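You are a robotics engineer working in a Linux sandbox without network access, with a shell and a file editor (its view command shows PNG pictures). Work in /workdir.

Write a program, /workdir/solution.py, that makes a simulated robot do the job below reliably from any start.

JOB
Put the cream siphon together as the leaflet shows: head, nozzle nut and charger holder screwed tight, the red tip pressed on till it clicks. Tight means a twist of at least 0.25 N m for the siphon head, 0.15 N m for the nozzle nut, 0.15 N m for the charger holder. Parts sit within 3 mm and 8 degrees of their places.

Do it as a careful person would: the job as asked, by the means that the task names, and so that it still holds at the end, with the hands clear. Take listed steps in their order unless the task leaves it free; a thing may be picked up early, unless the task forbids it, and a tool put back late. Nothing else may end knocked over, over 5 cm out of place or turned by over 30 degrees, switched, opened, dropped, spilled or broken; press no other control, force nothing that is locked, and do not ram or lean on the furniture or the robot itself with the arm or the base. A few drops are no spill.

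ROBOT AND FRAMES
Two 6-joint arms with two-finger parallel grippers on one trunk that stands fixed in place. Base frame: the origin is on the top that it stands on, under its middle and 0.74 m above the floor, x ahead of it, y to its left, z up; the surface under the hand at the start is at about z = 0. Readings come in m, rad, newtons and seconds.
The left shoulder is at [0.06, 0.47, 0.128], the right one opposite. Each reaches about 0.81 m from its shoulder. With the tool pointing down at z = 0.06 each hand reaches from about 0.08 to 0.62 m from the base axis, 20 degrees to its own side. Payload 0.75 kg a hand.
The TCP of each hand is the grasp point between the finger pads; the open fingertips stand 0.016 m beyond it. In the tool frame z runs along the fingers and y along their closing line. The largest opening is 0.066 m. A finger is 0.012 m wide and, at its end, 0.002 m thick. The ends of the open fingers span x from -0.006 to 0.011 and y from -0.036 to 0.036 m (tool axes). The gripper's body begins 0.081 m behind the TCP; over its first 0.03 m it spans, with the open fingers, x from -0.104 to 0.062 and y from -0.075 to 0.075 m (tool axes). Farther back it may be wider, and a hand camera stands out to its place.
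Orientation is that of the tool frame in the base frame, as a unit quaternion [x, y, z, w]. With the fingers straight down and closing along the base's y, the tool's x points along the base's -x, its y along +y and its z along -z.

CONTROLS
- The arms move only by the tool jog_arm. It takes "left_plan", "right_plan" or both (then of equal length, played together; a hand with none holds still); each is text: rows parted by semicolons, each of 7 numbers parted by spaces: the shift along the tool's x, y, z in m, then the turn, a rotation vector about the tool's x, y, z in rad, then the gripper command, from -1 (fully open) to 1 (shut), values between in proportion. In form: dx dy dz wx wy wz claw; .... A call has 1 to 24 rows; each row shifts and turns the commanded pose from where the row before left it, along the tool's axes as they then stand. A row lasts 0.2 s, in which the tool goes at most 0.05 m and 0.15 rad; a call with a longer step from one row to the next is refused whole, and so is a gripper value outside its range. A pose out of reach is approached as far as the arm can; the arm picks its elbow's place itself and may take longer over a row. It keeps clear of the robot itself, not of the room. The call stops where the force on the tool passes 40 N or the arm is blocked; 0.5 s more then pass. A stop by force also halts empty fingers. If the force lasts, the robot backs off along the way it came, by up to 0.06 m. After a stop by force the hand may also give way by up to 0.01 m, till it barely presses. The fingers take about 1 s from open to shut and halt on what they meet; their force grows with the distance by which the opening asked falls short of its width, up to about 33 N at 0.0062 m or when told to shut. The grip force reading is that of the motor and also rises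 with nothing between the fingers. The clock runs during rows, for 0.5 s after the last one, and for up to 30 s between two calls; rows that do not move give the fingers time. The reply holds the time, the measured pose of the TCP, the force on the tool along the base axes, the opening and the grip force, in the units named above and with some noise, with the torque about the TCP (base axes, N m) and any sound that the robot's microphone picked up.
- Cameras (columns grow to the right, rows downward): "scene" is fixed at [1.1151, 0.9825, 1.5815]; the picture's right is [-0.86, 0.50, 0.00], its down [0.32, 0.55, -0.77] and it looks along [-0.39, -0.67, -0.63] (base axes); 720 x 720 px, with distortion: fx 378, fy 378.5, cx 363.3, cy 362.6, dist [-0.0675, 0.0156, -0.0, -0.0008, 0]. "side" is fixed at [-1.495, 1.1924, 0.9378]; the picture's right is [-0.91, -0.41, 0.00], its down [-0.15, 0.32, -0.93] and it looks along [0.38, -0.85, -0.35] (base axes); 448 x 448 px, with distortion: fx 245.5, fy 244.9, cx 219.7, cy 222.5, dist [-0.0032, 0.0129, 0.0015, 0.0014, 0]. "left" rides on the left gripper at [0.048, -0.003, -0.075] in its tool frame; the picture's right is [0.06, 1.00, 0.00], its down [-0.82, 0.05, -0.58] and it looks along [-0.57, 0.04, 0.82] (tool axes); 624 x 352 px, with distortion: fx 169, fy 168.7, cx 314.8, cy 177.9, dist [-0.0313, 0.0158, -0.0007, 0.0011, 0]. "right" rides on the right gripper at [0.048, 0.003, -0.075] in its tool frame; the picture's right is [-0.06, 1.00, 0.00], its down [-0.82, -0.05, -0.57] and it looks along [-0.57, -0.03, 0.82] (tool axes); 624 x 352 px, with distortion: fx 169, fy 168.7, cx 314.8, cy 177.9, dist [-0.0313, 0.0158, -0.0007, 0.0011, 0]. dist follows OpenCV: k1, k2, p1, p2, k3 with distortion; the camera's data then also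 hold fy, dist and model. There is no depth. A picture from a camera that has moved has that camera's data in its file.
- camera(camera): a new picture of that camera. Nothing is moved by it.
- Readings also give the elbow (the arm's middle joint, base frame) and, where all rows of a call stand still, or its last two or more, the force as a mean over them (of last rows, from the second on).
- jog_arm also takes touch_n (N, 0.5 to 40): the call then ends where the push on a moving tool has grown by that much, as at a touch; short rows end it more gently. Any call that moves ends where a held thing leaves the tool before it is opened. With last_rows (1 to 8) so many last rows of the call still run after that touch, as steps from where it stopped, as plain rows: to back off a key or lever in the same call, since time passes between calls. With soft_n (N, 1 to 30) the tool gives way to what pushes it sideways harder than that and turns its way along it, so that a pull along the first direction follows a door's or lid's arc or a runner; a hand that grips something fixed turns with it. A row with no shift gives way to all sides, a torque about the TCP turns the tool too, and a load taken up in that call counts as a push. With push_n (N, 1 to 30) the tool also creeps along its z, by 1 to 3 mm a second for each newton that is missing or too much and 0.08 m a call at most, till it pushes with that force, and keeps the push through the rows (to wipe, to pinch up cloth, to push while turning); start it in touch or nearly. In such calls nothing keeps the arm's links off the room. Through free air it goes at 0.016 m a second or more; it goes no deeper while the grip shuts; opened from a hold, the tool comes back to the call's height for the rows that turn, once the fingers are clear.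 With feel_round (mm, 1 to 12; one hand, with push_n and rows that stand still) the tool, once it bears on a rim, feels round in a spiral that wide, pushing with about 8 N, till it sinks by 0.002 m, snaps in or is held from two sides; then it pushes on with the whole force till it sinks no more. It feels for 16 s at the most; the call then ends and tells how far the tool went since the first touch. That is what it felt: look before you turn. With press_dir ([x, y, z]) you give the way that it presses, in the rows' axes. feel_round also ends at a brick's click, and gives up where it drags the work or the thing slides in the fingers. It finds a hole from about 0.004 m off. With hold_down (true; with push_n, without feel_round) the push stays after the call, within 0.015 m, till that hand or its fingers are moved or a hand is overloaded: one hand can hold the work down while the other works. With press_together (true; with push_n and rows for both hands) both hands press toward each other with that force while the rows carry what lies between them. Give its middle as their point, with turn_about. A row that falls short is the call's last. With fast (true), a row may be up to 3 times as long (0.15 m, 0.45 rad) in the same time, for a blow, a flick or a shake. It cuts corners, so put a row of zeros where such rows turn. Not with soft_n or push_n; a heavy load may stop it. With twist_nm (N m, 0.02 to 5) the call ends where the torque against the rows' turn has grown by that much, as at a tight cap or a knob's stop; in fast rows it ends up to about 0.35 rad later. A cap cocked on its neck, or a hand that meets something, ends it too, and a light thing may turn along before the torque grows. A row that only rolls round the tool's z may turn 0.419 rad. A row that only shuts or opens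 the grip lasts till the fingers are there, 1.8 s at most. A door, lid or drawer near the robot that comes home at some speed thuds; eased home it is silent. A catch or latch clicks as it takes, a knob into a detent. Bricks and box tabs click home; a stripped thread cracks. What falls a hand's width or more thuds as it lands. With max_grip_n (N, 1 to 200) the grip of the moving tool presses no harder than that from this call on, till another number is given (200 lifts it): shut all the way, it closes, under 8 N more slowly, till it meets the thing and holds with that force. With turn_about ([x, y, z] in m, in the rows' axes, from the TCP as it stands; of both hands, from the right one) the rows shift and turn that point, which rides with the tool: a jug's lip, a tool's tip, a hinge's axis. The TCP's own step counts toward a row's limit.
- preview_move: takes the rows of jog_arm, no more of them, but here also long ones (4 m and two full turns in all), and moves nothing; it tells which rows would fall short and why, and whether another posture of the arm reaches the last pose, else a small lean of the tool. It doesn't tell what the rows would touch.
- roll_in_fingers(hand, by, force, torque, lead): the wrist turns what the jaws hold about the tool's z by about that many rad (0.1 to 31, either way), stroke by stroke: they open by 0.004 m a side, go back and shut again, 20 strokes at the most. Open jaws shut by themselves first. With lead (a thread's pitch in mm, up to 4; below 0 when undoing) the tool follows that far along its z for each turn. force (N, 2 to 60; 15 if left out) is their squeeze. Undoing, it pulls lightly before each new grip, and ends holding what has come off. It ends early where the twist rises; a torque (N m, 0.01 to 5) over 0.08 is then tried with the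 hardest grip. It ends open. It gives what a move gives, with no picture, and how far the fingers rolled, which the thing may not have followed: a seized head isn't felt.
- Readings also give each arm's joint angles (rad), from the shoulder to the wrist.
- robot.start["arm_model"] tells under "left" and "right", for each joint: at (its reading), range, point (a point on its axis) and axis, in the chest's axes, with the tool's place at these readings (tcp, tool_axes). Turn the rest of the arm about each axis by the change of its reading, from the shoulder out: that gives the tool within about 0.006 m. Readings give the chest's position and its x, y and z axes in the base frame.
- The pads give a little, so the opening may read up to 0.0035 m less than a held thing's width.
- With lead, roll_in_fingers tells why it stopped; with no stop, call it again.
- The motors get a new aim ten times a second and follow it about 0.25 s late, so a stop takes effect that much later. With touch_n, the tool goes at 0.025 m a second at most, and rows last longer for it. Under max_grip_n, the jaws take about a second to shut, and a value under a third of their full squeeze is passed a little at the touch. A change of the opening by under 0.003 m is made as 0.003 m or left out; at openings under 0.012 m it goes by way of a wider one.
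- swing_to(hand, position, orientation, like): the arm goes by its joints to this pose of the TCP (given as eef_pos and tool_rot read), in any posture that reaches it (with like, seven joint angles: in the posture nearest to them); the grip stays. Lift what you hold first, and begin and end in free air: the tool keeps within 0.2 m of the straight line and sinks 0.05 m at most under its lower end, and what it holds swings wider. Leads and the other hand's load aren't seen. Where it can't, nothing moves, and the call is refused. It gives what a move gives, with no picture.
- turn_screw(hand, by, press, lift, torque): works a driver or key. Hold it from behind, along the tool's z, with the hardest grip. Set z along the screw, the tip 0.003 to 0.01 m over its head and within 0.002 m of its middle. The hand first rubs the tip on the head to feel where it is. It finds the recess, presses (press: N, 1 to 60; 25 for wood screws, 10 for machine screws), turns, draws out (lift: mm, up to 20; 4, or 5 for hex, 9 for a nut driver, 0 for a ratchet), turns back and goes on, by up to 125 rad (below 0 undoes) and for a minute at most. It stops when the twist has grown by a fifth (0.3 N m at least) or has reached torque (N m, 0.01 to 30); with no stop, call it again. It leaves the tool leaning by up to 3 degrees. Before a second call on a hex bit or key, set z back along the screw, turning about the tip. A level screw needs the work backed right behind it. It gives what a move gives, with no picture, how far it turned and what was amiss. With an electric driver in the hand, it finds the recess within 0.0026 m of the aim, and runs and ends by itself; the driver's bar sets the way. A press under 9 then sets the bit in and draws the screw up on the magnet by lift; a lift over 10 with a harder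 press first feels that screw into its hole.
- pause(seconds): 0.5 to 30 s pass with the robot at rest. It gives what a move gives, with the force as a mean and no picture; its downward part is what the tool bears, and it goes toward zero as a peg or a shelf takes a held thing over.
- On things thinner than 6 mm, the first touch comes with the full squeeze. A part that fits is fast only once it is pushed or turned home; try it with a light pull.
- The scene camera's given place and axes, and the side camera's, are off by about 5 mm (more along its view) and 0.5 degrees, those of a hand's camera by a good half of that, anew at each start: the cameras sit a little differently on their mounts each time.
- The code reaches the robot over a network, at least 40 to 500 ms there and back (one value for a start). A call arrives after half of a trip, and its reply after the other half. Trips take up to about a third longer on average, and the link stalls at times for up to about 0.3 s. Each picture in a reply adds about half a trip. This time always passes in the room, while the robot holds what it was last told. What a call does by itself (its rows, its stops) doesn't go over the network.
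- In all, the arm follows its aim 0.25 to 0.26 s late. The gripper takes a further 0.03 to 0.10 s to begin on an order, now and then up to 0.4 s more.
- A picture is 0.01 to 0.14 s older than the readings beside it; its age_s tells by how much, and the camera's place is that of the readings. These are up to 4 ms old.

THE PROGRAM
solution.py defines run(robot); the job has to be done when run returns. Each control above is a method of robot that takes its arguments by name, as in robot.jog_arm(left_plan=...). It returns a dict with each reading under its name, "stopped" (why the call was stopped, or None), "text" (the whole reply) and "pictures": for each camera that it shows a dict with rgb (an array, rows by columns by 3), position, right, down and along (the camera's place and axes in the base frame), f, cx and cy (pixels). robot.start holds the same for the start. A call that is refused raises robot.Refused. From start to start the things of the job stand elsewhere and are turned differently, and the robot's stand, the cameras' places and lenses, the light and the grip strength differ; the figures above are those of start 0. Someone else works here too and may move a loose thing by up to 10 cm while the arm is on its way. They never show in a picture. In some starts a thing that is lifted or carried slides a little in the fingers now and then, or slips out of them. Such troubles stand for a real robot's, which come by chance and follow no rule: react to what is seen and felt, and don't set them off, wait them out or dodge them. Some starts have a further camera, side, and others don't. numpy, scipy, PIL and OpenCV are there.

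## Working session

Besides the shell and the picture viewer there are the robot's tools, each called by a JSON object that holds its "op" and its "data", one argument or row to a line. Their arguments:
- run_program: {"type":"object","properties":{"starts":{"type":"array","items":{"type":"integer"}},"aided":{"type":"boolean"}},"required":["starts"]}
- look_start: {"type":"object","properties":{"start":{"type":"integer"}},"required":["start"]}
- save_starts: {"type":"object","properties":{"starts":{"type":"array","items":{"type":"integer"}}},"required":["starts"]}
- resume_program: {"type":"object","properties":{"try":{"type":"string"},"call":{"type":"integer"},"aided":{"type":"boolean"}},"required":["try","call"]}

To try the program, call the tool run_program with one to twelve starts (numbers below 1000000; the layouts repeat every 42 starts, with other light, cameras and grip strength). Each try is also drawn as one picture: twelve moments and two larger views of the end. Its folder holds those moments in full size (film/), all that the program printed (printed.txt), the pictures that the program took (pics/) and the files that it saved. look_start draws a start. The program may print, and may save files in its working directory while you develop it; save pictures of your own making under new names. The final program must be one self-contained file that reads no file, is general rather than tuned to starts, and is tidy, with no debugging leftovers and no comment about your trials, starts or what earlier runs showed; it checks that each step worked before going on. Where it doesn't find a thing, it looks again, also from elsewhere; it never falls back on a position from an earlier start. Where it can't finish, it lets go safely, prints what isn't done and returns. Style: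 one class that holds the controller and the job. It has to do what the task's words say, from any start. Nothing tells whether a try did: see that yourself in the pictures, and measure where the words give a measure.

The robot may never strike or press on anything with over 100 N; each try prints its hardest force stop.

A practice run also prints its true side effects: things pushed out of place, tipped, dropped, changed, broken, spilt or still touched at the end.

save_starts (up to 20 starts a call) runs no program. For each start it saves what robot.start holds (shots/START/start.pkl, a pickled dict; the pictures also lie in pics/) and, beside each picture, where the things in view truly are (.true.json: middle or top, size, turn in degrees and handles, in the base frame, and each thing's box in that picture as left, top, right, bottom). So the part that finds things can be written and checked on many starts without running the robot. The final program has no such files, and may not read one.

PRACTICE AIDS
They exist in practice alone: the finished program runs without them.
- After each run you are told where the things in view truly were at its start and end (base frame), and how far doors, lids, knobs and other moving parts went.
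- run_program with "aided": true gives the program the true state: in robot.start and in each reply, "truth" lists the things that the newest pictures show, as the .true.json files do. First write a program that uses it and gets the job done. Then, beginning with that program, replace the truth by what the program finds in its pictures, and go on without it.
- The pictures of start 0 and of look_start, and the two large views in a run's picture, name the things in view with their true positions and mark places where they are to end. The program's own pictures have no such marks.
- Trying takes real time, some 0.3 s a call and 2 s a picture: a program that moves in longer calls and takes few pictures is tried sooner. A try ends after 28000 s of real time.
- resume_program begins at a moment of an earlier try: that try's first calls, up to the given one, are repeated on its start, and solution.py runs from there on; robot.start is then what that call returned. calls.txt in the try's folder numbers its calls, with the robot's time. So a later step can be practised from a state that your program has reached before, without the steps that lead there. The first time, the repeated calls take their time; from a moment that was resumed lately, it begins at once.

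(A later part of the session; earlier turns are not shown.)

```bash
cd /workdir && cat src/f_hands.py
```

```text
    # ------------------------------------------------------------ taking and giving

    def grasps(self, name, headings, tilts, height=None, depth=None, across=PAD[0]):
        """Tool poses in the part's frame, with the fingers to both sides of its axis."""
        grip = GRIPS[name]
        R = pointing(headings, tilts)
        return pose(R, UP * (height or grip.height) - R @ np.array([across, grip.aside, FINGERTIP - (depth or grip.depth)]))

    def set_down_ways(self, hand, name, grasp, mouth, depth):
        """The readings and costs with which the held part can go down at the mouth, for all headings."""
        spins = pose(turn(2, np.linspace(-np.pi, np.pi, 72, endpoint=False)))
        levels = pose(p=np.outer([HOVER, 0, -depth], UP))
        ways = mouth @ levels @ spins[:, None] @ grasp
        ways = np.concatenate([ways, ways[:, -1:] @ pose(p=(0, 0, -0.03))], 1)
        return self.rank(hand, ways, GRIPS[name].width + 0.008, self.without(name))

    def choose_grasp(self, name, mouth, depth):
        """The hand, and the grasp in the part's frame, with which the part is best taken and brought to the mouth."""
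        place, grip = self.places[name], GRIPS[name]
        up = place[2, :3]
        if up[2] > 0.6:
            headings, tilts = np.linspace(-np.pi, np.pi, 48, endpoint=False), np.linspace(-0.2, grip.tilt, 6)
        else:
            headings, tilts = np.arctan2(-up[1], -up[0]) + np.add.outer([0, np.pi], [-0.15, 0, 0.15]).ravel(), np.linspace(0.95, 1.95, 6)
            tilts = np.r_[tilts, -tilts]
        if name == "head":
            headings = headings[np.abs(np.cos(headings)) > 0.75]
        best = (np.inf,)
        for hand in self.arms:
            for tilt in tilts:
                grasps = self.grasps(name, headings, tilt)
                ways = place @ grasps[:, None] @ pose(p=np.outer([-APPROACH, -APPROACH / 2, 0], UP))
                ways = np.concatenate([ways, shifted(ways[:, -1:], LIFT * UP)], 1)
                q, cost = self.rank(hand, ways, min(WIDEST, grip.width + 2 * GAP), self.without(name))
                cost += 4 * np.abs(ways[:, 0, 2, 1]) + 0.5 * (1 + ways[:, 0, 2, 2]) + 1.5 * (tilt < -0.5) + grip.level * abs(tilt)
                i = cost.argmin()
                if cost[i] < best[0]:
                    total = cost[i] + self.set_down_ways(hand, name, grasps[i], mouth, depth)[1].min()
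                    if total < best[0]:
                        best = (total, hand, grasps[i], q[i, 0], tilt)
        if len(best) == 1:
            raise self.Trouble(f"no hand can take the {name} and bring it to its place")
        self.note("grasp", name, best[1], "cost", best[0], "tilt", best[4], best[3].round(2))
        return best[1:4]

    def regrasp(self, name, grasp, tool):
        """The pose of the tool for this grasp, with the round part's frame turned to suit the tool's heading."""
        place = self.places[name]
        side = place[:3, :3].T @ tool[:3, 1]
        return place @ pose(turn(2, np.arctan2(side[1], side[0]) - np.arctan2(grasp[1, 1], grasp[0, 1]))) @ grasp

    def refit(self, name, view):
        """Fits a loose part anew, to one picture from near by."""
        place = self.places[name]
        screens = {other: at for other, at in self.without(name).items() if distance_to(other, at, middle_of(name, place)) < 0.12}
        spin = 0.1 if abs(place[2, 2]) < 0.6 or name == "head" else 0.0
        found, = best_of([fit([group(start, (0.002, 0.002, 0.001), 0.01, spin)], [view], screens, slack=0)
                          for start in ({name: place}, sought({name: place}, [view], screens, 0.008, 0.002))])
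        self.note("refit", name, found.score, (middle_of(name, found.parts[name]) - middle_of(name, place)) * 1000)
        if found.score < FOUND:
            raise self.Trouble(f"the {name} is not where it lay")
        self.places.update(found.parts)

    def close_on(self, hand, name, force):
        self.set_grip(hand, max_grip_n=force)
        self.note("width", name, self.arms[hand].opening)
        if not 0.6 < self.arms[hand].opening / GRIPS[name].width < 1.35:
            raise self.Trouble(f"the {hand} hand missed the {name}")

    def take(self, name, mouth, depth):
        """Takes a loose part up, and returns the hand that holds it."""
        grip = GRIPS[name]
        hand, grasp, q = self.choose_grasp(name, mouth, depth)
        self.rest(OTHER[hand])
        self.set_grip(hand, grip.width + 2 * GAP, max_grip_n=200)
        self.travel(hand, q)
        for back in (0.6 * APPROACH, 0):
            self.refit(name, self.look(hand))
            goal = self.regrasp(name, grasp, self.tool(hand)) @ pose(p=(0, 0, -back))
            self.glide(hand, goal, 0.006)
            self.settle(hand, goal, 0.0015 if back else 0.0008, rise=0.003 if back else 0.001)
        tool, lift = self.tool(hand), LIFT + depth * self.on_siphon(name)
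        self.close_on(hand, name, grip.force)
        self.arms[hand].load = Record(name=name, place=centred(invert(tool) @ self.places.pop(name), grip), taken_at=tool, lift=lift)
        self.glide(hand, shifted(tool, lift * UP), 0.006)
        return hand

    def put_back(self, hand):
        """Puts what the hand holds down where it was taken from."""
        arm = self.arms[hand]
        above = shifted(arm.load.taken_at, arm.load.lift * UP)
        if arm.load.name in SEATS:
            *aside, height = self.offset(hand, self.seat(arm.load.name))
            if length(aside) < 0.02 and height < HOVER:
                self.glide(hand, shifted(self.tool(hand), (HOVER - height) * UP), 0.005)
        self.travel(hand, self.reachable(hand, np.array([[above, arm.load.taken_at]]))[0][0, 0])
        self.glide(hand, shifted(arm.load.taken_at, 0.004 * UP), 0.005)
        self.settle(hand, shifted(arm.load.taken_at, 0.001 * UP), 0.001, tries=3)
        self.let_go(hand)

    def sight(self, hand):
        """Fits the held part, which may have slid or turned between the pads, and the siphon to pictures of both hands."""
        views = [self.look(hand), self.look(OTHER[hand])]
        load, tool = self.arms[hand].load, self.tool(hand)
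        starts = [tool @ about(PAD, (0, angle, 0)) @ load.place for angle in (0, -0.15, 0.15, -0.35, 0.35)]
        place, score = self.fit_with_top(load.name, starts, views, 0.0015, 0.05, 0.05 * (load.name == "head"), pivot=apply(tool, PAD))
        if score < FOUND - 0.05:
            raise self.Trouble(f"the {load.name} is not in the hand as it should be")
        load.place = invert(tool) @ place

    def over(self, hand, mouth, height):
        """The tool's pose that puts the held part in line with the mouth, its end that high over it."""
        load = self.arms[hand].load
        part = self.tool(hand) @ load.place
        return pose(frame(mouth[:3, 2], part[:3, 0]), apply(mouth, height * UP)) @ invert(load.place)

    def offset(self, hand, mouth):
        """Where the held part's end is in the frame of the mouth."""
        return (invert(mouth) @ self.tool(hand) @ self.arms[hand].load.place)[:3, 3]

    def bring(self, hand, mouth, depth):
        load = self.arms[hand].load
        q, cost = self.set_down_ways(hand, load.name, invert(load.place), mouth, depth)
        if np.isinf(cost.min()):
            raise self.Trouble(f"the {load.name} cannot be brought to its place")
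        self.note("bring", cost.min(), q[cost.argmin(), 0].round(2))
        self.travel(hand, q[cost.argmin(), 0])

    def lower(self, hand, mouth, height, within=0.0004):
        """Brings the held part in line with the mouth, that high over it, coming from above."""
        if self.offset(hand, mouth)[2] > height + 0.004:
            self.glide(hand, self.over(hand, mouth, height + 0.002), 0.004)
        done = self.settle(hand, self.over(hand, mouth, height), within, self.arms[hand].load.place[:3, 3], 0.0015)
        self.note("lowered", height * 1000, done, self.offset(hand, mouth) * 1000)

    def sink(self, hand, mouth, depth, push):
        """Lowers the held part step by step till it is that deep in the mouth or meets that push, and tells how deep it got."""
        arm = self.arms[hand]
        give = np.clip(push * (jacobian(arm.side, arm.q)[2] ** 2 / STIFFNESS).sum(), 0.0045, 0.016)
        height, behind, easy = self.offset(hand, mouth)[2], 0.0, (arm.aim, arm.play)
        for _ in range(40):
            if height < 0.0005 - depth or behind > give:
                break
            asked = min(0.005 if height < -0.02 and not behind else 0.003, height + depth + 0.001)
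            reply = self.glide(hand, self.over(hand, mouth, height - asked), 0.004)
            gained = height - self.offset(hand, mouth)[2]
            height, behind = height - gained, max(0.0, behind + asked - 1.5 * gained)
            if behind < 0.003:
                easy = (arm.aim, arm.play)
            self.note("   sink", self.offset(hand, mouth) * 1000, behind * 1000, give * 1000, reply[hand + "_ft_force"])
        if behind >= 0.003:
            self.send(hand, [easy[0]])
            arm.play = easy[1]
        return -height

    def work_spot(self):
        """A free place for the bottle, where one hand can screw from above while the other holds the bottle; and the former hand."""
        here = self.places["bottle"][:3, 3]
        spots = np.array([here * (1, 1, 0)] + [(x, y, 0) for x in np.arange(0.13, 0.42, 0.015) for y in np.arange(-0.3, 0.301, 0.015)])
        edge = self.past_board(spots)
        spots[:, 2] = BOARD * (edge < 0)
        free = np.min([distance_to(name, place, spots) for name, place in self.without(*self.built).items()], 0)
        for height, wider in ((0.06, 0.0), (0.26, 0.075)):
            free = np.minimum(free, ndimage.map_coordinates(self.field, ((spots + height * UP - MAP_CORNER) / CELL).T, order=1) - wider)
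        reaches = length(spots[:, None, :2] - SHOULDER[:2] * [(1, 1), (1, -1)])
        near, far = reaches.min(1), reaches.max(1)
        cost = 20 * (near - 0.42).clip(0) + 12 * (far - 0.58).clip(0) + 15 * (0.12 - free).clip(0) + 10 * (0.2 - spots[:, 0]).clip(0)
        cost += 1.0 * length(spots - here) + 0.4 * (np.arange(len(spots)) > 0)
        cost[(np.abs(edge) < 0.038) | (free < 0.06) | (near > 0.455)] = np.inf
        best = (np.inf,)
        for i in np.argsort(cost)[:60]:
            hand = list(self.arms)[reaches[i].argmin()]
            total = cost[i] + self.holds(OTHER[hand], pose(p=spots[i]))[2].min() if cost[i] < best[0] - 0.8 else np.inf
            if total < best[0]:
                best = (total, spots[i], hand, cost[i], free[i])
        self.note("spot", best)
        if len(best) == 1:
            raise self.Trouble("there is no free place to work at")
        return best[1:3]

    def holds(self, hand, place):
        """Grasps round the bottle's body that leave the other hand room above, with their readings and costs."""
        headings = np.linspace(-np.pi, np.pi, 48, endpoint=False)
        grasps = np.vstack([self.grasps("bottle", headings, tilt, 0.095, 0.013) for tilt in (1.25, 1.4, 1.55, -1.1, -1.3, -1.5)])
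        ways = place @ grasps[:, None] @ pose(p=np.outer([-0.06, -0.03, 0], UP))
        return (grasps, *self.rank(hand, ways, WIDEST, {**self.without(*self.built), "sweep": place}))

    def withdraw(self, hand, back=APPROACH):
        """Opens the fingers, if they are shut, and draws them back."""
        arm = self.arms[hand]
        if arm.grip == 1:
            self.set_grip(hand, arm.opening + 0.012, max_grip_n=200)
        goal = self.tool(hand) @ pose(p=(0, 0, -back))
        self.glide(hand, goal, 0.006)
        self.settle(hand, goal, 0.005, rise=0.006)
        arm.strained = True

    def let_go(self, hand):
        arm = self.arms[hand]
        self.places[arm.load.name] = self.tool(hand) @ arm.load.place
        arm.load = None
        self.withdraw(hand)
```

```bash
cd /workdir && cat src/d_motion.py
```

```text
# ---------------------------------------------------------------- the job

CELL = 0.01  # the map of what stands round the parts
MAP_CORNER = np.array([-0.3, -0.8, 0.0])
MAP_X, MAP_Y = np.meshgrid(MAP_CORNER[0] + CELL * np.arange(120), MAP_CORNER[1] + CELL * np.arange(161), indexing="ij")
BOARD, BOARD_SIZE = 0.01, np.array([0.5, 0.28])  # the parts lie on the table or on a board this thick and large
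NEST = np.array([0.1245, 0.067, 0.0])  # the board has a round nest about here and one opposite
LEAFLET = (0.42, 0.27)  # its width and height
FOUND, SURE = 0.38, 0.52  # the shares of an outline that must lie on edges
MARGIN = 0.02  # kept from everything on the way
GAP = 0.008  # between an open finger and the part
APPROACH, LIFT, HOVER = 0.04, 0.035, 0.03  # the straight stretches to a grasp, up from it, and down to a mouth
STROKE = 2.6  # the wrist rolls that far each way
SURPLUS = 0.15  # threads are twisted that much harder than asked (N m)
ATTEMPTS = 7
# Poses of the right hand for the first pictures (x, y, z, heading, tilt, lean); the left hand mirrors them.
SURVEY = [(0.33, -0.40, 0.29, 0.8, 0.6, -0.2), (0.22, -0.45, 0.22, 1.4, 0.6, 0.1), (0.14, -0.36, 0.30, 2.5, 0.0, -0.3),
          (0.12, -0.30, 0.24, 1.4, 0.7, -0.1), (0.14, -0.20, 0.26, 0.4, 0.7, 0.3), (0.22, -0.28, 0.23, 1.5, -0.4, -0.6),
          (0.31, -0.24, 0.28, 2.8, -0.3, 0.3), (0.25, 0.00, 0.22, 2.6, -0.3, -0.2), (0.13, -0.07, 0.23, -0.2, -0.2, -0.3),
          (0.24, -0.13, 0.28, -0.6, -0.2, 0.2), (0.29, -0.14, 0.22, 0.1, 0.3, 0.0)]
REST = (0.24, -0.42, 0.28, 0.3, 0.0, 0.0)


class SiphonJob:
    """The controller of both arms and the steps of the leaflet."""

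    class Trouble(Exception):
        """A step did not go as it should."""

    def __init__(self, robot):
        self.robot = robot
        self.random = np.random.default_rng(0)
        self.arms = {}
        for hand, side in SIDE.items():
            model, picture = robot.start["arm_model"][hand], robot.start["pictures"][hand]
            q = np.delete(model["at"], 2)
            self.arms[hand] = Record(side=side, q=q, aim=chain(side, q)[0], play=np.zeros(6), grip=-1.0, opening=WIDEST, load=None,
                                     strained=False,
                                     errors=np.zeros(len(ERROR_SPREAD)), lens=lens_of(picture),
                                     mount=invert(chain(side, q)[0]) @ picture_pose(picture))
        self.places = {}  # where the parts that are in no hand stand or lie
        self.built = {"bottle": 0.0}  # what is put together so far, with the height of each part on its base
        self.turner = None  # the hand that works from above while the other holds the bottle
        self.sounds = []
        self.board = np.eye(4)
        self.set_relief(np.where(MAP_X > 0.47, 0.27, 0.15))

    # ------------------------------------------------------------ moving

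    def call(self, name, **arguments):
        reply = getattr(self.robot, name)(**arguments)
        self.sounds += [str(reply["heard"])] if reply.get("heard") else []
        for hand, arm in self.arms.items():
            if hand + "_eef_pos" in reply:
                q = np.delete(reply[hand + "_joint angles"], 2)
                J = jacobian(arm.side, q)[:3]
                rest = reply[hand + "_eef_pos"] - chain(arm.side, q)[0][:3, 3]
                arm.q = q + np.linalg.solve(J.T @ J + 0.03 * np.eye(6), J.T @ rest)
                arm.opening = reply[hand + "_grip_width"]
        return reply

    def tool(self, hand):
        arm = self.arms[hand]
        return true_tool(arm.side, arm.errors, arm.q)

    def angles(self, hand, tools):
        """The joint readings, in both wrist postures, at which the tool truly has these poses."""
        arm = self.arms[hand]
        q = postures(arm.side, invert(foot_pose(arm.side, arm.errors)) @ tools) - arm.errors[:6]
        return q - arm.errors[6:12] * weight_torque(arm.side, q)

    def aimed(self, hand):
        arm = self.arms[hand]
        q = nearest(postures(arm.side, arm.aim), arm.q)
        return arm.q if np.isnan(q).any() or np.abs(q - arm.q).max() > 0.5 else q

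    def send(self, hand, aims, grip=None, **options):
        """Plays commanded poses as rows, and keeps track of the commanded pose."""
        arm = self.arms[hand]
        arm.grip = arm.grip if grip is None else grip
        steps = []
        for before, after in zip([arm.aim, *aims], aims):
            step = invert(before) @ after
            only_rolls = length(step[:3, 3]) + length(step[2, :2]) < 1e-7
            count = int(max(length(step[:3, 3]) / 0.048, length(rotvec(step[:3, :3])) / (0.415 if only_rolls else 0.145))) + 1
            steps += list(between(before, after, np.arange(1, count + 1) / count))
        for batch in np.array_split(steps, (len(steps) + 23) // 24):
            moves = invert(np.array([arm.aim, *batch[:-1]])) @ batch
            rows = np.column_stack([moves[:, :3, 3], rotvec(moves[:, :3, :3]), np.full(len(batch), arm.grip)])
            reply = self.call("jog_arm", **{hand + "_plan": "; ".join(" ".join(f"{v:.6f}" for v in row) for row in rows)}, **options)
            arm.aim = batch[-1]
            if reply["stopped"]:
                arm.aim, arm.play, arm.strained = chain(arm.side, arm.q)[0], np.zeros(6), True
                break
        return reply

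    def follow(self, hand, path, hop=0.0):
        """Moves the joints along a path of readings, leading each joint by its dead band.

        The arm ignores the least changes of its aim, unless they come with a hop."""
        arm = self.arms[hand]
        start, aimed = arm.q, self.aimed(hand)
        play, aims = arm.play, []
        for before, q in zip([start, *path], path):
            play = np.clip(play + 8 * (q - before), -PLAY, PLAY)
            aims.append(q + aimed - start + play - arm.play)
        aims, arm.play = list(chain(arm.side, aims)[0]), play
        reply = self.send(hand, [shifted(aims[0], hop * UP)] * bool(hop) + aims)
        if arm.load and arm.opening < 0.4 * GRIPS[arm.load.name].width:
            name, arm.load = arm.load.name, None
            raise self.Trouble(f"the {name} slipped out of the {hand} hand")
        if reply["stopped"]:
            raise self.Trouble(f"the {hand} arm was stopped on its way")
        return reply

    def line(self, hand, goal, step=0.015, start=None):
        """Joint readings along the straight way of the tool to the goal, or None."""
        arm = self.arms[hand]
        path = [arm.q if start is None else start]
        here = true_tool(arm.side, arm.errors, path[0])
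        move = invert(here) @ goal
        count = int(max(length(move[:3, 3]), 0.15 * length(rotvec(move[:3, :3]))) / step) + 1
        for options in self.angles(hand, between(here, goal, np.arange(1, count + 1) / count)):
            path.append(nearest(options, path[-1]))
        path = np.array(path[1:])
        return path if ((path > LOWEST) & (path < HIGHEST)).all() else None

    def glide(self, hand, goal, step=0.015):
        path = self.line(hand, goal, step)
        if path is None:
            raise self.Trouble(f"the {hand} hand cannot reach on")
        return self.follow(hand, path)

    def settle(self, hand, goal, within=0.0005, point=PAD, rise=0.001, tries=8):
        """Brings a point of the tool to its goal in small corrections, judged by the readings."""
        arm = self.arms[hand]
        for _ in range(tries):
            tool = self.tool(hand)
            miss, askew = apply(goal, point) - apply(tool, point), rotvec(goal[:3, :3] @ tool[:3, :3].T)
            self.note("   settle", (miss * 1000).round(1), (askew * 1000).round())
            if length(miss[:2]) < within and abs(miss[2]) < rise and length(askew) < 0.035:
                return True
            miss[2] -= np.clip(miss[2], -rise / 2, rise / 2)
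            weights = 1 / np.array([0.0001, 0.0001, 0.0002, 0.01, 0.01, 0.01])
            J = jacobian(arm.side, arm.q + arm.errors[:6], point) * weights[:, None]
            change = np.linalg.solve(J.T @ J + np.diag([1e4, 1e5, 1e4, 3e3, 3e3, 1e3]), J.T @ (np.r_[miss, askew] * weights))
            self.follow(hand, [arm.q + 0.8 * change], hop=0.002)
        return False

    def set_grip(self, hand, opening=None, **options):
        """Opens the fingers that far, or shuts them."""
        arm = self.arms[hand]
        grip = 1.0 if opening is None else float(np.clip(1 - 2 * opening / WIDEST, -1, 1))
        return self.send(hand, [arm.aim], grip, **options)

    # ------------------------------------------------------------ keeping clear

    def set_relief(self, heights):
        """Makes the distance map from the heights of what stands on the table, and from the robot's trunk."""
        z = CELL * np.arange(50)
        trunk = np.hypot(MAP_X[..., None] + 0.25 * (z - 0.1).clip(0), MAP_Y[..., None]) < np.where(z < 0.1, 0.05, 0.03)
        feet = np.hypot(MAP_X - SHOULDER[0], np.abs(MAP_Y) - SHOULDER[1])[..., None] < np.where(z < 0.03, 0.11, 0.075) * (z < 0.15)
        self.field = np.float32(CELL * (ndimage.distance_transform_edt(~(trunk | feet | (z < heights[..., None]))) - 0.5))

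    def balls(self, hand, q, opening=None, loaded=True):
        """Centres and radii of the balls that cover the hand, what it holds, and the arm."""
        arm = self.arms[hand]
        own = hand_balls(arm.opening if opening is None else opening)
        if loaded and arm.load:
            held = part_balls(arm.load.name)
            own = np.vstack([own, np.column_stack([apply(arm.load.place, held[:, :3]), held[:, 3]])])
        tool, _, pivots = chain(arm.side, np.atleast_2d(q) + arm.errors[:6])
        shares = np.linspace(0, 1, 7)[:-1, None]
        links = [pivots[:, [a]] * (1 - s) + pivots[:, [b]] * s for a, b, s in ((2, 3, shares), (2, 0, shares[:3]))]
        centres = apply(foot_pose(arm.side, arm.errors), np.concatenate([apply(tool, own[:, :3]), *links], 1))
        return centres, np.r_[own[:, 3], np.full(9, 0.045)]

    def without(self, *names):
        return {name: place for name, place in self.places.items() if name not in names}

    def past_board(self, points):
        """How far the points lie outside the board's edge; negative over the board."""
        sides = np.abs(apply(invert(self.board), points)[..., :2]) - BOARD_SIZE / 2
        return length(sides.clip(0)) + sides.max(-1).clip(max=0)

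    def clearance(self, hand, q, opening=None, loaded=True, things=None, sink=0.0, alone=False):
        """For each set of readings the least distance of the arm from things, the table and the other arm.

        For the fingers and their load, the table and the board count as lower by the sink."""
        centres, radii = self.balls(hand, q, opening, loaded)
        cells = np.moveaxis((centres - MAP_CORNER) / CELL, -1, 0)
        z = centres[..., 2].copy()
        z[:, :2 * len(FINGER_BALLS)] += sink
        z[:, len(hand_balls(0)):-9] += sink
        room = np.minimum(z, np.hypot(self.past_board(centres).clip(0), (z - BOARD).clip(0)))
        room = np.minimum(room, ndimage.map_coordinates(self.field, cells, order=1, mode="nearest"))
        for name, place in (self.places if things is None else things).items():
            room = np.minimum(room, distance_to(name, place, centres))
        if not alone:
            (others,), sizes = self.balls(OTHER[hand], self.arms[OTHER[hand]].q)
            squares = (centres ** 2).sum(-1)[..., None] + (others ** 2).sum(-1) - 2 * centres @ others.T
            room = np.minimum(room, (np.sqrt(squares.clip(0)) - sizes).min(-1))
        return (room - radii).min(1)

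    def reachable(self, hand, ways, spare=0.1):
        """Readings for each way (tool poses in a row) in its easier wrist posture, and its cost; infinite where there is none."""
        arm = self.arms[hand]
        q = np.swapaxes(self.angles(hand, ways), 1, 2)
        fine = ((q > LOWEST + spare) & (q < HIGHEST - spare)).all(-1) & (q[..., 2] > 0.55) & (np.abs(q[..., 4]) > 0.25)
        fine &= (np.abs(q[..., 3]) < 2.0) & (np.abs(q[..., 0] - 1) < 1.7) & (np.abs(q - q[:, :, :1]).max(-1) < 1.2)
        strain = 3 * (1.0 - q[..., 2]).clip(0) + 0.3 * q[..., 3] ** 2 + 2 * (0.6 - np.abs(q[..., 4])).clip(0)
        cost = np.where(fine, 0.1 * length((q - arm.q) * TRAVEL) + strain, np.inf).max(-1)
        return q[np.arange(len(q)), cost.argmin(-1)], cost.min(-1)

    def rank(self, hand, ways, opening, things, alone=True):
        """Readings and costs of the ways, with narrow places counted in."""
        q, cost = self.reachable(hand, ways)
        fine = np.isfinite(cost)
        if fine.any():
            room = self.clearance(hand, q[fine].reshape(-1, 6), opening, False, things, 0.005, alone).reshape(fine.sum(), -1)
            cost[fine] += np.where(room.min(1) > 0, (0.012 / (room.clip(0) + 0.002)).mean(1), np.inf)
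        return q, cost

    def plan(self, hand, goal):
        """Corners of a free way through joint space to the goal, or None."""
        arm = self.arms[hand]
        ends = np.array([arm.q, goal])
        room = self.clearance(hand, ends)

        def free(a, b):
            q = np.linspace(a, b, int(length((b - a) * TRAVEL) / 0.05) + 3)
            needed = (room - 0.002 + 0.04 * length((q[:, None] - ends) * TRAVEL)).min(1).clip(max=MARGIN)
            return (self.clearance(hand, q) > needed).all()

        if free(*ends):
            return [goal]
        tools = true_tool(arm.side, arm.errors, ends)
        nodes = [*ends, self.rest_angles(hand)]
        for end, tool in zip(ends, tools):
            lifts = [z * UP - back * tool[:3, 2] for z in (0, 0.04, 0.09, 0.16) for back in (0, 0.05, 0.11) if z + back]
            nodes += [nearest(options, end) for options in self.angles(hand, shifted(tool, np.array(lifts)))]
            nodes += list(end - np.outer((0.12, 0.25, 0.45), (0, 1, 0, 0, 0, 0)))
        shares = self.random.random((70, 1))
        nodes += list(ends[0] * shares + ends[1] * (1 - shares) + self.random.normal((0, -0.3, 0, 0, 0, 0), (0.3, 0.25, 0.3, 0.3, 0.4, 0.5), (70, 6)))
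        extra = np.array(nodes[2:])
        extra = extra[((extra > LOWEST + 0.08) & (extra < HIGHEST - 0.08)).all(1) & (extra[:, 2] > 0.55)]
        nodes = np.vstack([ends, extra[self.clearance(hand, extra) > min(MARGIN, room.min() + 0.004)]])
        costs, checked = length((nodes[:, None] - nodes) * TRAVEL) + 0.15, set()
        costs[0, 1] = costs[1, 0] = np.inf
        for _ in range(300):
            before = csgraph.dijkstra(costs, indices=1, return_predecessors=True)[1]
            if before[0] < 0:
                return None
            way = [0]
            while way[-1] != 1:
                way.append(before[way[-1]])
            for a, b in zip(way, way[1:]):
                if (a, b) not in checked and not free(nodes[a], nodes[b]):
                    costs[a, b] = costs[b, a] = np.inf
                    break
                checked.add((a, b))
            else:
                return list(nodes[way[1:]])
        return None

    def travel(self, hand, goal, corners=None):
        """Goes to the readings by a free way."""
        arm = self.arms[hand]
        corners = corners or self.plan(hand, goal)
        if corners is None:
            raise self.Trouble(f"no free way for the {hand} arm")
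        if arm.strained:
            self.swing(hand, arm.q)
        path = []
        for a, b in zip([arm.q, *corners], corners):
            tools = chain(arm.side, np.linspace(a, b, 12))[0]
            steps = invert(tools[:-1]) @ tools[1:]
            count = int(11 * max(length(steps[:, :3, 3]).max() / 0.042, length(rotvec(steps[:, :3, :3])).max() / 0.135) * (1.3 if arm.load else 1)) + 1
            path += list(a + np.outer(np.r_[0.35, np.arange(1, count), count - 0.35, count] / count, b - a))
        self.follow(hand, path)
        if np.abs(arm.q - goal).max() > 0.15:
            self.swing(hand, goal)

    def swing(self, hand, q):
        """Sets the commanded pose anew, to that of these joint angles."""
        arm = self.arms[hand]
        aim = chain(arm.side, q)[0]
        try:
            self.call("swing_to", hand=hand, position=aim[:3, 3].tolist(), orientation=Rotation.from_matrix(aim[:3, :3]).as_quat().tolist(),
                      like=np.insert(q, 2, 0.0).tolist())
            arm.aim, arm.play, arm.strained = aim, np.zeros(6), False
        except self.robot.Refused:
            if np.abs(arm.q - q).max() > 0.15:
                raise self.Trouble(f"the {hand} arm is not in the posture that was planned")

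    def posed(self, hand, x, y, z, heading, tilt, lean):
        """The readings for a pose given for the right hand; mirrored for the left."""
        mirror = -SIDE[hand]
        return self.angles(hand, pose(pointing(mirror * heading, tilt, mirror * lean), (x, mirror * y, z)))[0]

    def rest_angles(self, hand):
        return self.posed(hand, *REST)

    def rest(self, hand):
        if np.abs(self.arms[hand].q - self.rest_angles(hand)).max() > 0.1:
            self.travel(hand, self.rest_angles(hand))

    # ------------------------------------------------------------ seeing

    def view_from(self, hand, picture=None, q=None):
        """What goes with a picture of this hand: the true place of its camera, and the hands in its way."""
        arm = self.arms[hand]
        view = Record(hand=hand, lens=arm.lens, maps={}, readings={h: a.q for h, a in self.arms.items()},
                      hulls={h: hand_hulls(a.opening + 0.002 * bool(a.load), h != hand) for h, a in self.arms.items()})
        if picture:
            arm.q = nearest(postures(arm.side, picture_pose(picture) @ invert(arm.mount)), arm.q)
            view.rgb = np.ascontiguousarray(picture["rgb"], np.uint8)
            view.smooth = cv2.GaussianBlur(255 * (np.float32(view.rgb) / 255) ** 0.75, (0, 0), 0.6)
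        view.readings[hand] = arm.q if q is None else q
        return self.place_view(view)

    def place_view(self, view):
        tools = {h: true_tool(a.side, a.errors, view.readings[h]) for h, a in self.arms.items()}
        arm = self.arms[view.hand]
        view.camera = tools[view.hand] @ true_mount(arm.errors, arm.mount)
        view.hands = [(invert(tools[h]), view.hulls[h]) for h in (view.hand, OTHER[view.hand])]
        return view

    def look(self, hand):
        return self.view_from(hand, self.call("camera", camera=hand)["pictures"][hand])

    def survey(self):
        """Pictures of the whole table from both hands."""
        views = []
        for hand in self.arms:
            self.rest(OTHER[hand])
            for spot in SURVEY:
                goal = self.posed(hand, *spot)
                corners = (not self.places or self.clearance(hand, goal)[0] > MARGIN) and self.plan(hand, goal)
                if corners:
                    self.travel(hand, goal, corners)
                    views.append(self.look(hand))
        self.rest(hand)
        return views

    def calibrate(self, views):
        """Finds the errors of both arms from the pictures, and returns the points of the room that are well fixed."""
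        readings = np.array([view.readings[view.hand] for view in views])
        hands = np.array([view.hand for view in views])

        def cameras_of(errors):
            cameras = np.zeros((len(views), 4, 4))
            for (hand, arm), own in zip(self.arms.items(), errors.reshape(2, -1)):
                cameras[hands == hand] = true_tool(arm.side, own, readings[hands == hand]) @ true_mount(own, arm.mount)
            return cameras

        found, spread = [features(view) for view in views], np.tile(ERROR_SPREAD, 2)
        errors = np.zeros(len(spread))
        for gate, widest, steps in ((0.16, 10, 14), (0.016, 2, 8), (0.011, 1, 6)):
            picture, track, rays = tracks(found, cameras_of(errors), gate)
            errors, points, scatter, miss = adjust_bundle(cameras_of, errors, spread, picture, track, rays, views[0].lens.focal[0],
                                                          np.geomspace(widest, 0.3, steps).clip(0.5))
            self.note("calibrated", len(points), np.median(miss), np.bincount(picture, miss < 1))
        for arm, own in zip(self.arms.values(), errors.reshape(2, -1)):
            arm.errors = own
        for view in views:
            self.place_view(view)
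        return points[(scatter < 0.01) & (np.bincount(track, miss < 1.0) >= 3)]
```

```bash
cd /workdir && cat src/e_see.py; cat harness.py ed.py st.sh
```

```text
    def take_stock(self):
        """Calibrates the arms, and finds the board, the parts and what stands round them."""
        views = self.survey()
        self.read_room(views, self.calibrate(views))

    def read_room(self, views, points):
        self.woods = {hand: np.median(np.vstack([table_colours(view) for view in views if view.hand == hand]), 0) for hand in self.arms}
        tints = votes(views, self.woods, SPOTS + BOARD * UP)
        self.board = board_pose(tints["board"])
        self.set_relief(np.zeros(MAP_X.shape))
        self.seek(LOOKS, views)
        for name, side in (("nest", 1), ("other nest", -1)):
            found = self.match(name, apply(self.board, side * NEST), views)
            self.places.update(found.parts if found else {})
        gap = np.median([lowest(name, place) - BOARD * (self.past_board(middle_of(name, place)) < 0) for name, place in self.places.items()] + [0])
        self.note("gap", gap)
        self.places = moved(self.places, pose(p=-gap * UP))
        for arm in self.arms.values():
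            arm.errors[12:15] -= gap * UP
        self.map_room(points - gap * UP, tints["green"] > 0.3)

    def best_views(self, views, point, count, things):
        """The nearest pictures in which nothing hides the point."""
        def cost(view):
            line = point + np.outer(np.linspace(0, 1, 60), view.camera[:3, 3] - point)
            return length(line[-1] - point) + sum(distance_to(name, place, line).min() < 0.005 for name, place in things.items())
        return sorted((view for view in views if in_sight(view, point[None], margin=8)[0]), key=cost)[:count]

    def match(self, name, spot, views):
        """The best fit of the part, in any way that it can rest, near a spot of the table."""
        things = {other: place for other, place in self.without(name).items() if distance_to(other, place, spot) < HEIGHT[other] + 0.03}
        views = self.best_views(views, spot + (BOARD + min(HEIGHT[name] / 2, 2 * RADIUS[name])) * UP, 7, things)
        edge = self.past_board(spot)
        outward = unit([self.past_board(spot + MM * e) - edge for e in np.eye(3)])
        guesses = []
        for R, height in attitudes(name) if views else ():
            reach = RADIUS[name] * abs(R[2, 2]) + HEIGHT[name] / 2 * abs(R[:, 2] @ outward)
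            by_edge = abs(edge) < reach + 0.008
            for slope in (0, min(0.45, 0.8 * BOARD / reach)) if by_edge and reach > 0.012 else (0,):
                axes = rotation(slope * np.cross(UP, outward)) @ R
                guess = pose(axes, spot + (height + BOARD * (0.5 if by_edge else edge < 0)) * UP - axes[:, 2] * HEIGHT[name] / 2)
                shift, score = search({name: guess}, views[:4], {}, 0.008 + 0.5 * RADIUS[name], 0.004 + 0.004 * by_edge)
                guesses.append((score, shifted(guess, shift)))
        guesses.sort(key=lambda guess: -guess[0])
        places = [place for _, place in guesses[:3]]
        places += [end_over_end(name, place) for place in places[:1] if abs(place[2, 2]) < 0.6]
        if name == "holder":
            places = [max(place, end_over_end(name, place), key=lambda way: bore_shows(way, views)) for place in places]
        fits = [fit([group({name: place}, 0.004, 0.06, 0.15)], views, things, 0.0004 if len(views) > 3 else 0.0012, (5, 3, 2))[0] for place in places]
        self.note("   match", name, spot, [(round(float(g.score), 2), round(float(g.parts[name][2, 2]), 1)) for g in fits])
        fits = [found for found in fits if not any(within(other, place, found.pivot, 0.002) for other, place in things.items())]
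        return max(fits, key=lambda found: found.score, default=None)

    def seek(self, names, views, near=None):
        """Finds loose parts in the pictures, if asked only near a point; returns those that were not found."""
        layers = cache(lambda z: votes(views, self.woods, SPOTS + z * MM * UP))
        missing = []
        for name in names:
            allowed = ndimage.map_coordinates(self.field, np.moveaxis((SPOTS + 0.025 * UP - MAP_CORNER) / CELL, -1, 0), order=1) > 0
            allowed &= near is None or length((SPOTS - near)[..., :2]) < 0.16
            for other, place in self.without(name).items():
                allowed &= ~within(other, place, SPOTS + middle_of(other, place)[2] * UP, 0.003) | (place[2, 3] > 0.1)
            best = (-np.inf, None)
            for spot, strength in peaks(name, layers, allowed):
                found = self.match(name, spot, views)
                if found and found.score > FOUND and found.score + strength / 3 > best[0]:
                    best = (found.score + strength / 3, found)
                    if found.score > SURE:
                        break
            if best[1]:
                self.places[name] = best[1].parts[name]
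                self.note("found", name, best[1].score, middle_of(name, self.places[name]), self.places[name][:3, 2])
            else:
                missing.append(name)
        return missing

    def map_room(self, points, cloth):
        """Takes what stands higher than the board, and is no part, for an obstacle."""
        points = points[(points[:, 2] > 0.04) & (points[:, 2] < 0.3)]
        for name, place in self.places.items():
            points = points[distance_to(name, place, points) > 0.025]
        for hand in self.arms:
            (centres,), radii = self.balls(hand, self.rest_angles(hand))
            points = points[(length(points[:, None] - centres) - radii).min(1) > 0.03]
        points = points[(length(points[:, :2]) > 0.1) & (length(np.abs(points[:, :2]) - SHOULDER[:2]) > 0.15)]
        points = points[cKDTree(points).query_ball_point(points, 0.04, return_length=True) >= 3]
        heights = np.zeros(MAP_X.shape)
        heights[tuple(np.round((SPOTS[cloth] - MAP_CORNER) / CELL).astype(int).T[:2])] = 0.08
        for x, y, z in np.vstack([points, self.leaflet(points)]):
            near = np.hypot(MAP_X - x, MAP_Y - y) < 0.02
            heights[near] = np.maximum(heights[near], z + 0.01)
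        self.heights = ndimage.grey_closing(heights, 9)
        self.set_relief(self.heights)
        self.note("relief", len(points))

    def leaflet(self, points):
        """Points all over the leaflet, which is the steep sheet that most of the given points lie on."""
        points = points[points[:, 0] > 0.25]
        if len(points) < 10:
            return points
        a, b, c = points[self.random.integers(len(points), size=(3, 500))]
        normals = unit(np.cross(b - a, c - a))
        on = (np.abs(((points - a[:, None]) * normals[:, None]).sum(-1)) < 0.008) & (length(normals[:, :2]) > 0.7)[:, None]
        points = points[on[on.sum(1).argmax()]]
        middle = np.median(points, 0)
        points = points[length(points - middle) < 0.35]
        along = unit(np.cross(np.linalg.svd(points - points.mean(0), full_matrices=False)[2][2], UP))
        slope = np.polyfit(points[:, 2], points - np.outer(points @ along, along), 1)
        ends = np.percentile(points @ along, (1, 99))
        spare = np.clip(LEAFLET[0] - np.ptp(ends), 0.02, 0.08)
        return np.array([slope[1] + z * slope[0] + s * along for z in np.linspace(0.01, LEAFLET[1], 12) for s in np.arange(ends[0] - spare, ends[1] + spare, CELL)])

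    def vantage(self, hand, marks, near, heights, unlike=(), facing=(0, 0, 0), room=0.025):
        """Readings from which the hand's camera sees the marks, from about that near and from another side than before."""
        arm, n = self.arms[hand], 4000
        middle = marks.mean(0)
        rise, bearing = self.random.uniform(*heights, n), self.random.uniform(-np.pi, np.pi, n)
        away = np.column_stack([np.cos(rise) * np.cos(bearing), np.cos(rise) * np.sin(bearing), np.sin(rise)])
        far = near * self.random.uniform(1, 2.2, n)
        aside = self.random.uniform((-0.5, -0.55), (0.5, 0.45), (n, 2))
        cameras = frame(-away, np.cross(-away, UP)) @ turn(2, self.random.uniform(-np.pi, np.pi, n))
        cameras = cameras @ np.swapaxes(frame(np.column_stack([aside, np.ones(n)])), 1, 2)
        tools = pose(cameras, middle + away * far[:, None]) @ invert(true_mount(arm.errors, arm.mount))
        q, cost = self.reachable(hand, tools[:, None])
        q = q[:, 0]
        cost += 2.5 * np.log(far / near) + 0.3 * length(aside) - 3 * (away @ facing).clip(max=0.7)
        for eye in unlike:
            cost += 2.0 * np.abs(away @ unit(eye - middle)) ** 4
        order = np.argsort(cost)[:np.isfinite(cost).sum()]
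        for batch in np.array_split(order, len(order) // 40 + 1):
            for i in batch[self.clearance(hand, q[batch], sink=-0.02) > room] if len(batch) else ():
                view = self.view_from(hand, q=q[i])
                hidden = ~in_sight(view, marks, margin=6)
                for name, place in self.places.items():
                    if length(apply(invert(place), middle)[:2]) > RADIUS[name]:
                        line = middle + np.outer(np.linspace(0, 1, 40), view.camera[:3, 3] - middle)
                        hidden |= distance_to(name, place, line).min() < 0.008
                corners = not hidden.any() and self.plan(hand, q[i])
                if corners:
                    return corners
        return None

    def look_at(self, hand, marks, near, heights, unlike=(), facing=(0, 0, 0)):
        corners = self.vantage(hand, marks, near, heights, unlike, facing)
        if corners is None:
            return None
        self.travel(hand, corners[-1], corners)
        return self.look(hand)

    def look_round(self, name, place, count, near, heights=(0.55, 1.2), views=()):
        """More pictures of a place where a part should be, each from another side."""
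        views = list(views)
        marks = apply(place, [(0, 0, 0), (0, 0, HEIGHT[name])] + [(RADIUS[name] * np.cos(a), RADIUS[name] * np.sin(a), HEIGHT[name] / 2) for a in range(6)])
        hands = sorted(self.arms, key=lambda hand: -SIDE[hand] * place[1, 3])
        for _ in range(count):
            facing = -place[:3, 2] * (name == "holder" and not views and abs(place[2, 2]) < 0.6)
            for hand in hands:
                view = self.look_at(hand, marks, near, heights, [view.camera[:3, 3] for view in views], facing)
                if view:
                    views.append(view)
                    break
        return views

    def locate(self, name):
        """Finds the exact place of a part on the table; seeks it round about, then on the whole table, if it is no longer there."""
        for needed in (SURE - 0.05, FOUND + 0.03, FOUND):
            if name in self.places:
                place = self.places[name]
                spot = middle_of(name, place) * (1, 1, 0)
                views = self.look_round(name, place, 2, 0.1 + HEIGHT[name] / 2)
                found = self.match(name, spot, views)
                if found and found.score > needed:
                    self.places.update(found.parts)
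                    return
                if not self.seek([name], self.look_round(name, place, 3, 0.22, views=views[1:]), spot):
                    continue
                del self.places[name]
            self.seek([name], self.survey())
        raise self.Trouble(f"the {name} is nowhere to be seen")

    # ------------------------------------------------------------ the siphon so far

    def stand(self, place):
        """Takes the bottle to stand upright at this place, with its parts on it. Its x axis counts as that of the head."""
        heading = np.arctan2(place[1, 0], place[0, 0])
        self.places["bottle"] = pose(turn(2, heading), middle_of("bottle", place) - HEIGHT["bottle"] / 2 * UP)
        for name, height in list(self.built.items())[1:]:
            self.places[name] = self.seat(name, height)

    def seat(self, name, height=None):
        """The frame on the part's axis at this height on its base, or at the mouth that it goes into or over."""
        seat = SEATS[name]
        return self.places[seat.base] @ pose(p=seat.axis + (height or seat.mouth) * UP)

    def refit_built(self, views, spins=(0.0,)):
        """Fits all that is put together as one thing, also when turned by these angles."""
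        parts, foot = {name: self.places[name] for name in self.built}, self.places["bottle"][:3, 3]
        shift = search(parts, views, {}, 0.01)[0]
        starts = [parts] + [moved(parts, shifted(about(foot, spin * UP), shift)) for spin in spins]
        found, = best_of([fit([group(start, (0.003, 0.003, 0.001), 0.0, 0.08 * ("head" in parts))], views, slack=0.001 * (len(views) > 1))
                          for start in starts])
        self.note("refit built", found.score, (found.parts["bottle"] - self.places["bottle"])[:3, 3] * 1000, rotvec((found.parts["bottle"] @ invert(self.places["bottle"]))[:3, :3])[2])
        if found.score < FOUND:
            raise self.Trouble("the bottle is not where it stood")
        self.stand(found.parts["bottle"])

    def find_siphon(self):
        spins = np.arange(20 if "head" in self.built else 1) * np.pi / 10
        for lost in ("bottle" not in self.places, True):
            if lost:
                self.locate("bottle")
            self.stand(self.places["bottle"])
            with suppress(self.Trouble):
                return self.refit_built(self.look_round("bottle", self.places["bottle"], 2, 0.19, (0.5, 0.9)), spins)
        raise self.Trouble("the bottle is not seen standing")

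    def fit_with_top(self, name, places, views, *spread, **pivot):
        """Fits a part, from each of these places, together with the top of the siphon. The first picture's hand sets the frame."""
        below = {other: self.places[other] for other in self.built if other != name}
        top = {other: place for other, place in below.items() if other not in ("bottle", "gasket") or "head" not in below}
        base = next(iter(top))

        def fitted(place, top, views):
            groups = [group({name: place}, *spread, **pivot), group(top, 0.002, 0.0, 0.02 * ("head" in top))]
            return fit(groups, views, below, 0.003 * (np.arange(len(views)) > 0))

        shown = sought(top, views[:1], {name: places[0]}, 0.008)
        agreed = views[:1] + [nudged(view, -search(shown, [view], {name: places[0]}, 0.012, 0.008)[0]) for view in views[1:]]
        first = best_of([fitted(places[0], top, views), fitted(places[0], shown, agreed)])
        shown, agreed = first[1].parts, first[1].views
        starts = [sought({name: place}, agreed, {**below, **shown}, 0.008, 0.008)[name] for place in places]
        part, fixed = best_of([first] + [fitted(start, shown, agreed) for start in starts])
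        self.note("fit", name, part.score, (middle_of(name, part.parts[name]) - middle_of(name, places[0])) * 1000, "top", fixed.score,
                  (fixed.parts[base] - top[base])[:3, 3] * 1000, "eye", (fixed.views[-1].camera - views[-1].camera)[:3, 3] * 1000, "first" * (part is first[0]))
        if fixed.score < FOUND - 0.05:
            raise self.Trouble("the bottle is not where it stood")
        self.stand(fixed.parts[base] @ invert(top[base]) @ self.places["bottle"])
        return part.parts[name], part.score

    def inspect(self, name, views=None):
        """Looks whether the part is on its seat, and books it as built or not. Tells how far it is from home."""
        seat = SEATS[name]
        height = self.built.get(name, seat.loose)
        views = views or self.look_round(name, self.seat(name, height), 2, 0.09 + HEIGHT[name] / 2, (0.2, 0.7))
        guess = self.seat(name, height)
        spins = [0.0]
        if name == "head":
            guess[:3, :3] = frame(UP, self.places.get(name, guess)[:3, 0])
            spins = np.arange(20) * np.pi / 10
        place, score = self.fit_with_top(name, guess @ pose(turn(2, spins)), views, (0.0015, 0.0015, 0.003), 0.06, 0.08 * (name == "head"))
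        off = apply(invert(self.seat(name, seat.home)), middle_of(name, place)) - HEIGHT[name] / 2 * UP
        askew = np.arccos(min(place[2, 2], 1.0))
        self.note("inspect", name, score, off * 1000, askew)
        square = length(off[:2]) < 0.0028 and askew < min(0.16, 0.0024 / RADIUS[name])
        if score > SURE - 0.04 and square and -0.003 < off[2] < seat.loose - seat.home + (0.0075 if name in DRIVES else 0.0028):
            self.built[name] = float(np.clip(seat.home + off[2], seat.home, seat.loose + 0.003 * (name == "tip")))
            self.stand(pose(frame(UP, (place if name == "head" else self.places["bottle"])[:3, 0]), self.places["bottle"][:3, 3]))
            return off[2]
        self.built.pop(name, None)
        if score > SURE and off[2] > -0.003:
            self.places[name] = place
        elif self.on_siphon(name):
            del self.places[name]
        return np.inf

    def on_siphon(self, name):
        return name in self.places and self.places[name][2, 3] > 0.11

"""development harness: logging, checkpoints, truth"""
import os; os.environ.setdefault('OMP_NUM_THREADS','1'); os.environ.setdefault('OPENBLAS_NUM_THREADS','1')
import pickle, time, traceback, copy
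from siphon import *
import siphon
cv2.setNumThreads(1)
np.set_printoptions(precision=4,suppress=True,linewidth=200)
NAMES={'siphon bottle':'bottle','head gasket':'gasket','valve piston':'piston','gas charger':'charger','siphon head':'head','nozzle nut':'nut','charger holder':'holder','tulip tip':'tip'}
def fmt(w):
    if isinstance(w,(float,np.floating)): return '%.4g'%w
    return str(w)
def light(view):
    return Record(**{k:v for k,v in vars(view).items() if k not in ('smooth','tints','edges','maps')})
def load_view(path):
    v=pickle.load(open(path,'rb')); return revive(v)
def revive(v):
    if hasattr(siphon,'develop'): siphon.develop(v)
    else: v.smooth=cv2.GaussianBlur(255*(np.float32(v.rgb)/255)**0.75,(0,0),0.6)
    v.maps={}
    return v
def truth_place(t):
    """rough pose from the practice truth"""
    n=NAMES[t['name']]; c=np.array(t['centre']); tilt=np.radians(t['tilt']); yaw=np.radians(t['yaw'])
    if t['tilt']<45:
        R=turn(2,yaw+np.pi)
        if n=='head': c=c-R[:,0]*0.010
    else: R=frame([np.cos(yaw),np.sin(yaw),0],UP)
    return pose(R,c-R[:,2]*HEIGHT[n]/2-[0.002,0,0])
class Dev(SiphonJob):
    def __init__(s,robot,resume=None):
        if resume:
            s.__dict__.update(pickle.load(open(resume,'rb'))); s.robot=robot
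            for a in s.arms.values(): a.strained=True
        else:
            s.ncall=0; s.truth={t['name']:t for t in robot.start.get('truth',[])}; s.tag=''; s.now=0
            super().__init__(robot)
        s.out=open('log.txt','w'); s.calls=[]; s.t0=time.time(); os.makedirs('views',exist_ok=True)
    def note(s,*w):
        s.out.write('[%d %.0fs cpu%.0f] '%(s.ncall,s.now,time.process_time())+' '.join(fmt(x) for x in w)+'\n'); s.out.flush()
    def call(s,name,**k):
        aims={h:a.aim.copy() for h,a in s.arms.items()}
        s.ncall+=1
        r=super().call(name,**k)
        s.now=r.get('time',s.now); s.reply=r if name!='camera' else getattr(s,'reply',None)
        for t in r.get('truth',[]) or []: s.truth[t['name']]=t
        s.calls.append((s.ncall,name,k,{a:b for a,b in r.items() if a!='pictures'},aims,{h:(a.q.copy(),a.play.copy()) for h,a in s.arms.items()}))
        if r.get('stopped'): s.note('STOPPED',name,r['stopped'][:250])
        for line in r.get('text','').split('\n'):
            if any(w in line.lower() for w in ('sound','click','heard','thud','crack')): s.note('SOUND',line)
        return r
    def look(s,hand):
        v=super().look(hand); v.n=s.ncall; v.tag=s.tag; v.truth=copy.deepcopy(s.truth); v.places=dict(s.places); v.held={a.load.name:s.tool(h)@a.load.place for h,a in s.arms.items() if a.load}
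        if s.tag in NAMES.values() and getattr(s,'watch',0): s.note('   truth',tr(s,s.tag))
        pickle.dump(light(v),open('views/%04d.pkl'%s.ncall,'wb')); return v
    def checkpoint(s,name):
        d={k:v for k,v in s.__dict__.items() if k not in ('robot','out','calls','t0')}
        pickle.dump(d,open('cp_%s.pkl'%name,'wb')); s.note('CHECKPOINT',name,s.ncall); s.save()
    def save(s): pickle.dump(s.calls,open('calls.pkl','wb'))
    def guarded(s,f):
        try: f()
        except Exception: s.note(traceback.format_exc()); print(traceback.format_exc()[-600:])
        finally: s.save(); s.note('END wall',time.time()-s.t0)
def board_from_truth(j):
    t=j.truth['siphon parts board']; j.board=pose(turn(2,np.radians(t['yaw'])),[t['centre'][0]-0.002,t['centre'][1],0])
def fit_from_truth(j,name,U):
    tn=[a for a,b in NAMES.items() if b==name][0]; t=U[-1].truth[tn]; P=truth_place(t); c=middle_of(name,P)
    if name=='head': P=shifted(P,[0,0,t['foot_top_z'][0]-P[2,3]])
    lying=abs(P[2,2])<0.5; best=None
    for a in (np.arange(16)*np.pi/8 if lying else [0]):
        if lying: R=frame([np.cos(a),np.sin(a),0],UP); P=pose(R,c-R[:,2]*HEIGHT[name]/2)
        P=shifted(P,search({name:P},U,{},0.014)[0])
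        g,=fit([group({name:P},0.004,0.05,0.2 if lying or name=='head' else 0)],U,slack=0.0004)
        if best is None or g.score>best.score: best=g
    return best,c
def tr(j,name):
    t=j.truth.get([a for a,b in NAMES.items() if b==name][0]); return t and (name,t['centre'],t['yaw'],t['tilt'],t['foot_top_z'])
class Job(Dev):
    watch=0
    def achieve(s,name):
        s.tag=name; s.step=name; s.checkpoint('before_'+name); done=super().achieve(name)
        s.note('DONE' if done else 'FAILED',name,*( [tr(s,n) for n in {'bottle',name}] if s.truth else [])); return done
    def clear_hands(s):
        import sys
        if sys.exc_info()[0] is not None: return      # a slip in the code: stop here
        super().clear_hands()
    def inspect(s,name,views=None):
        r=super().inspect(name,views)
        if s.truth: s.note('   truth',tr(s,name),tr(s,'bottle'))
        return r
    def hold_and_hover(s,name,roll):
        s.checkpoint('on_'+name); super().hold_and_hover(name,roll)
    def go_on(s):
        steps=['bottle',*SEATS]; steps=steps[steps.index(s.step):]
        while steps and s.achieve(steps[0]): steps.pop(0)
        print('left',steps)
def sub(path, old, new, count=1):
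    s=open(path).read(); assert old in s, (path, old[:60]); open(path,'w').write(s.replace(old,new,count))
def between(path, a, b, new):
    s=open(path).read(); i=s.index(a); k=s.index(b,i) if b else len(s); open(path,'w').write(s[:i]+new+s[k:])
#!/bin/bash
# st.sh run : short status of each try
for d in $(ls -d runs/$1_start* | sort -V); do echo "== $d $(grep -h 'DONE\|FAILED' $d/log.txt | awk '{printf "%s:%s%s ", $5, $2, ($4=="FAILED"?"(FAILED)":"")}') $(grep END $d/log.txt)"; grep -h "TROUBLE\|Error\|SOUND" $d/log.txt | cut -c1-150 | head -${2:-12}; done
```

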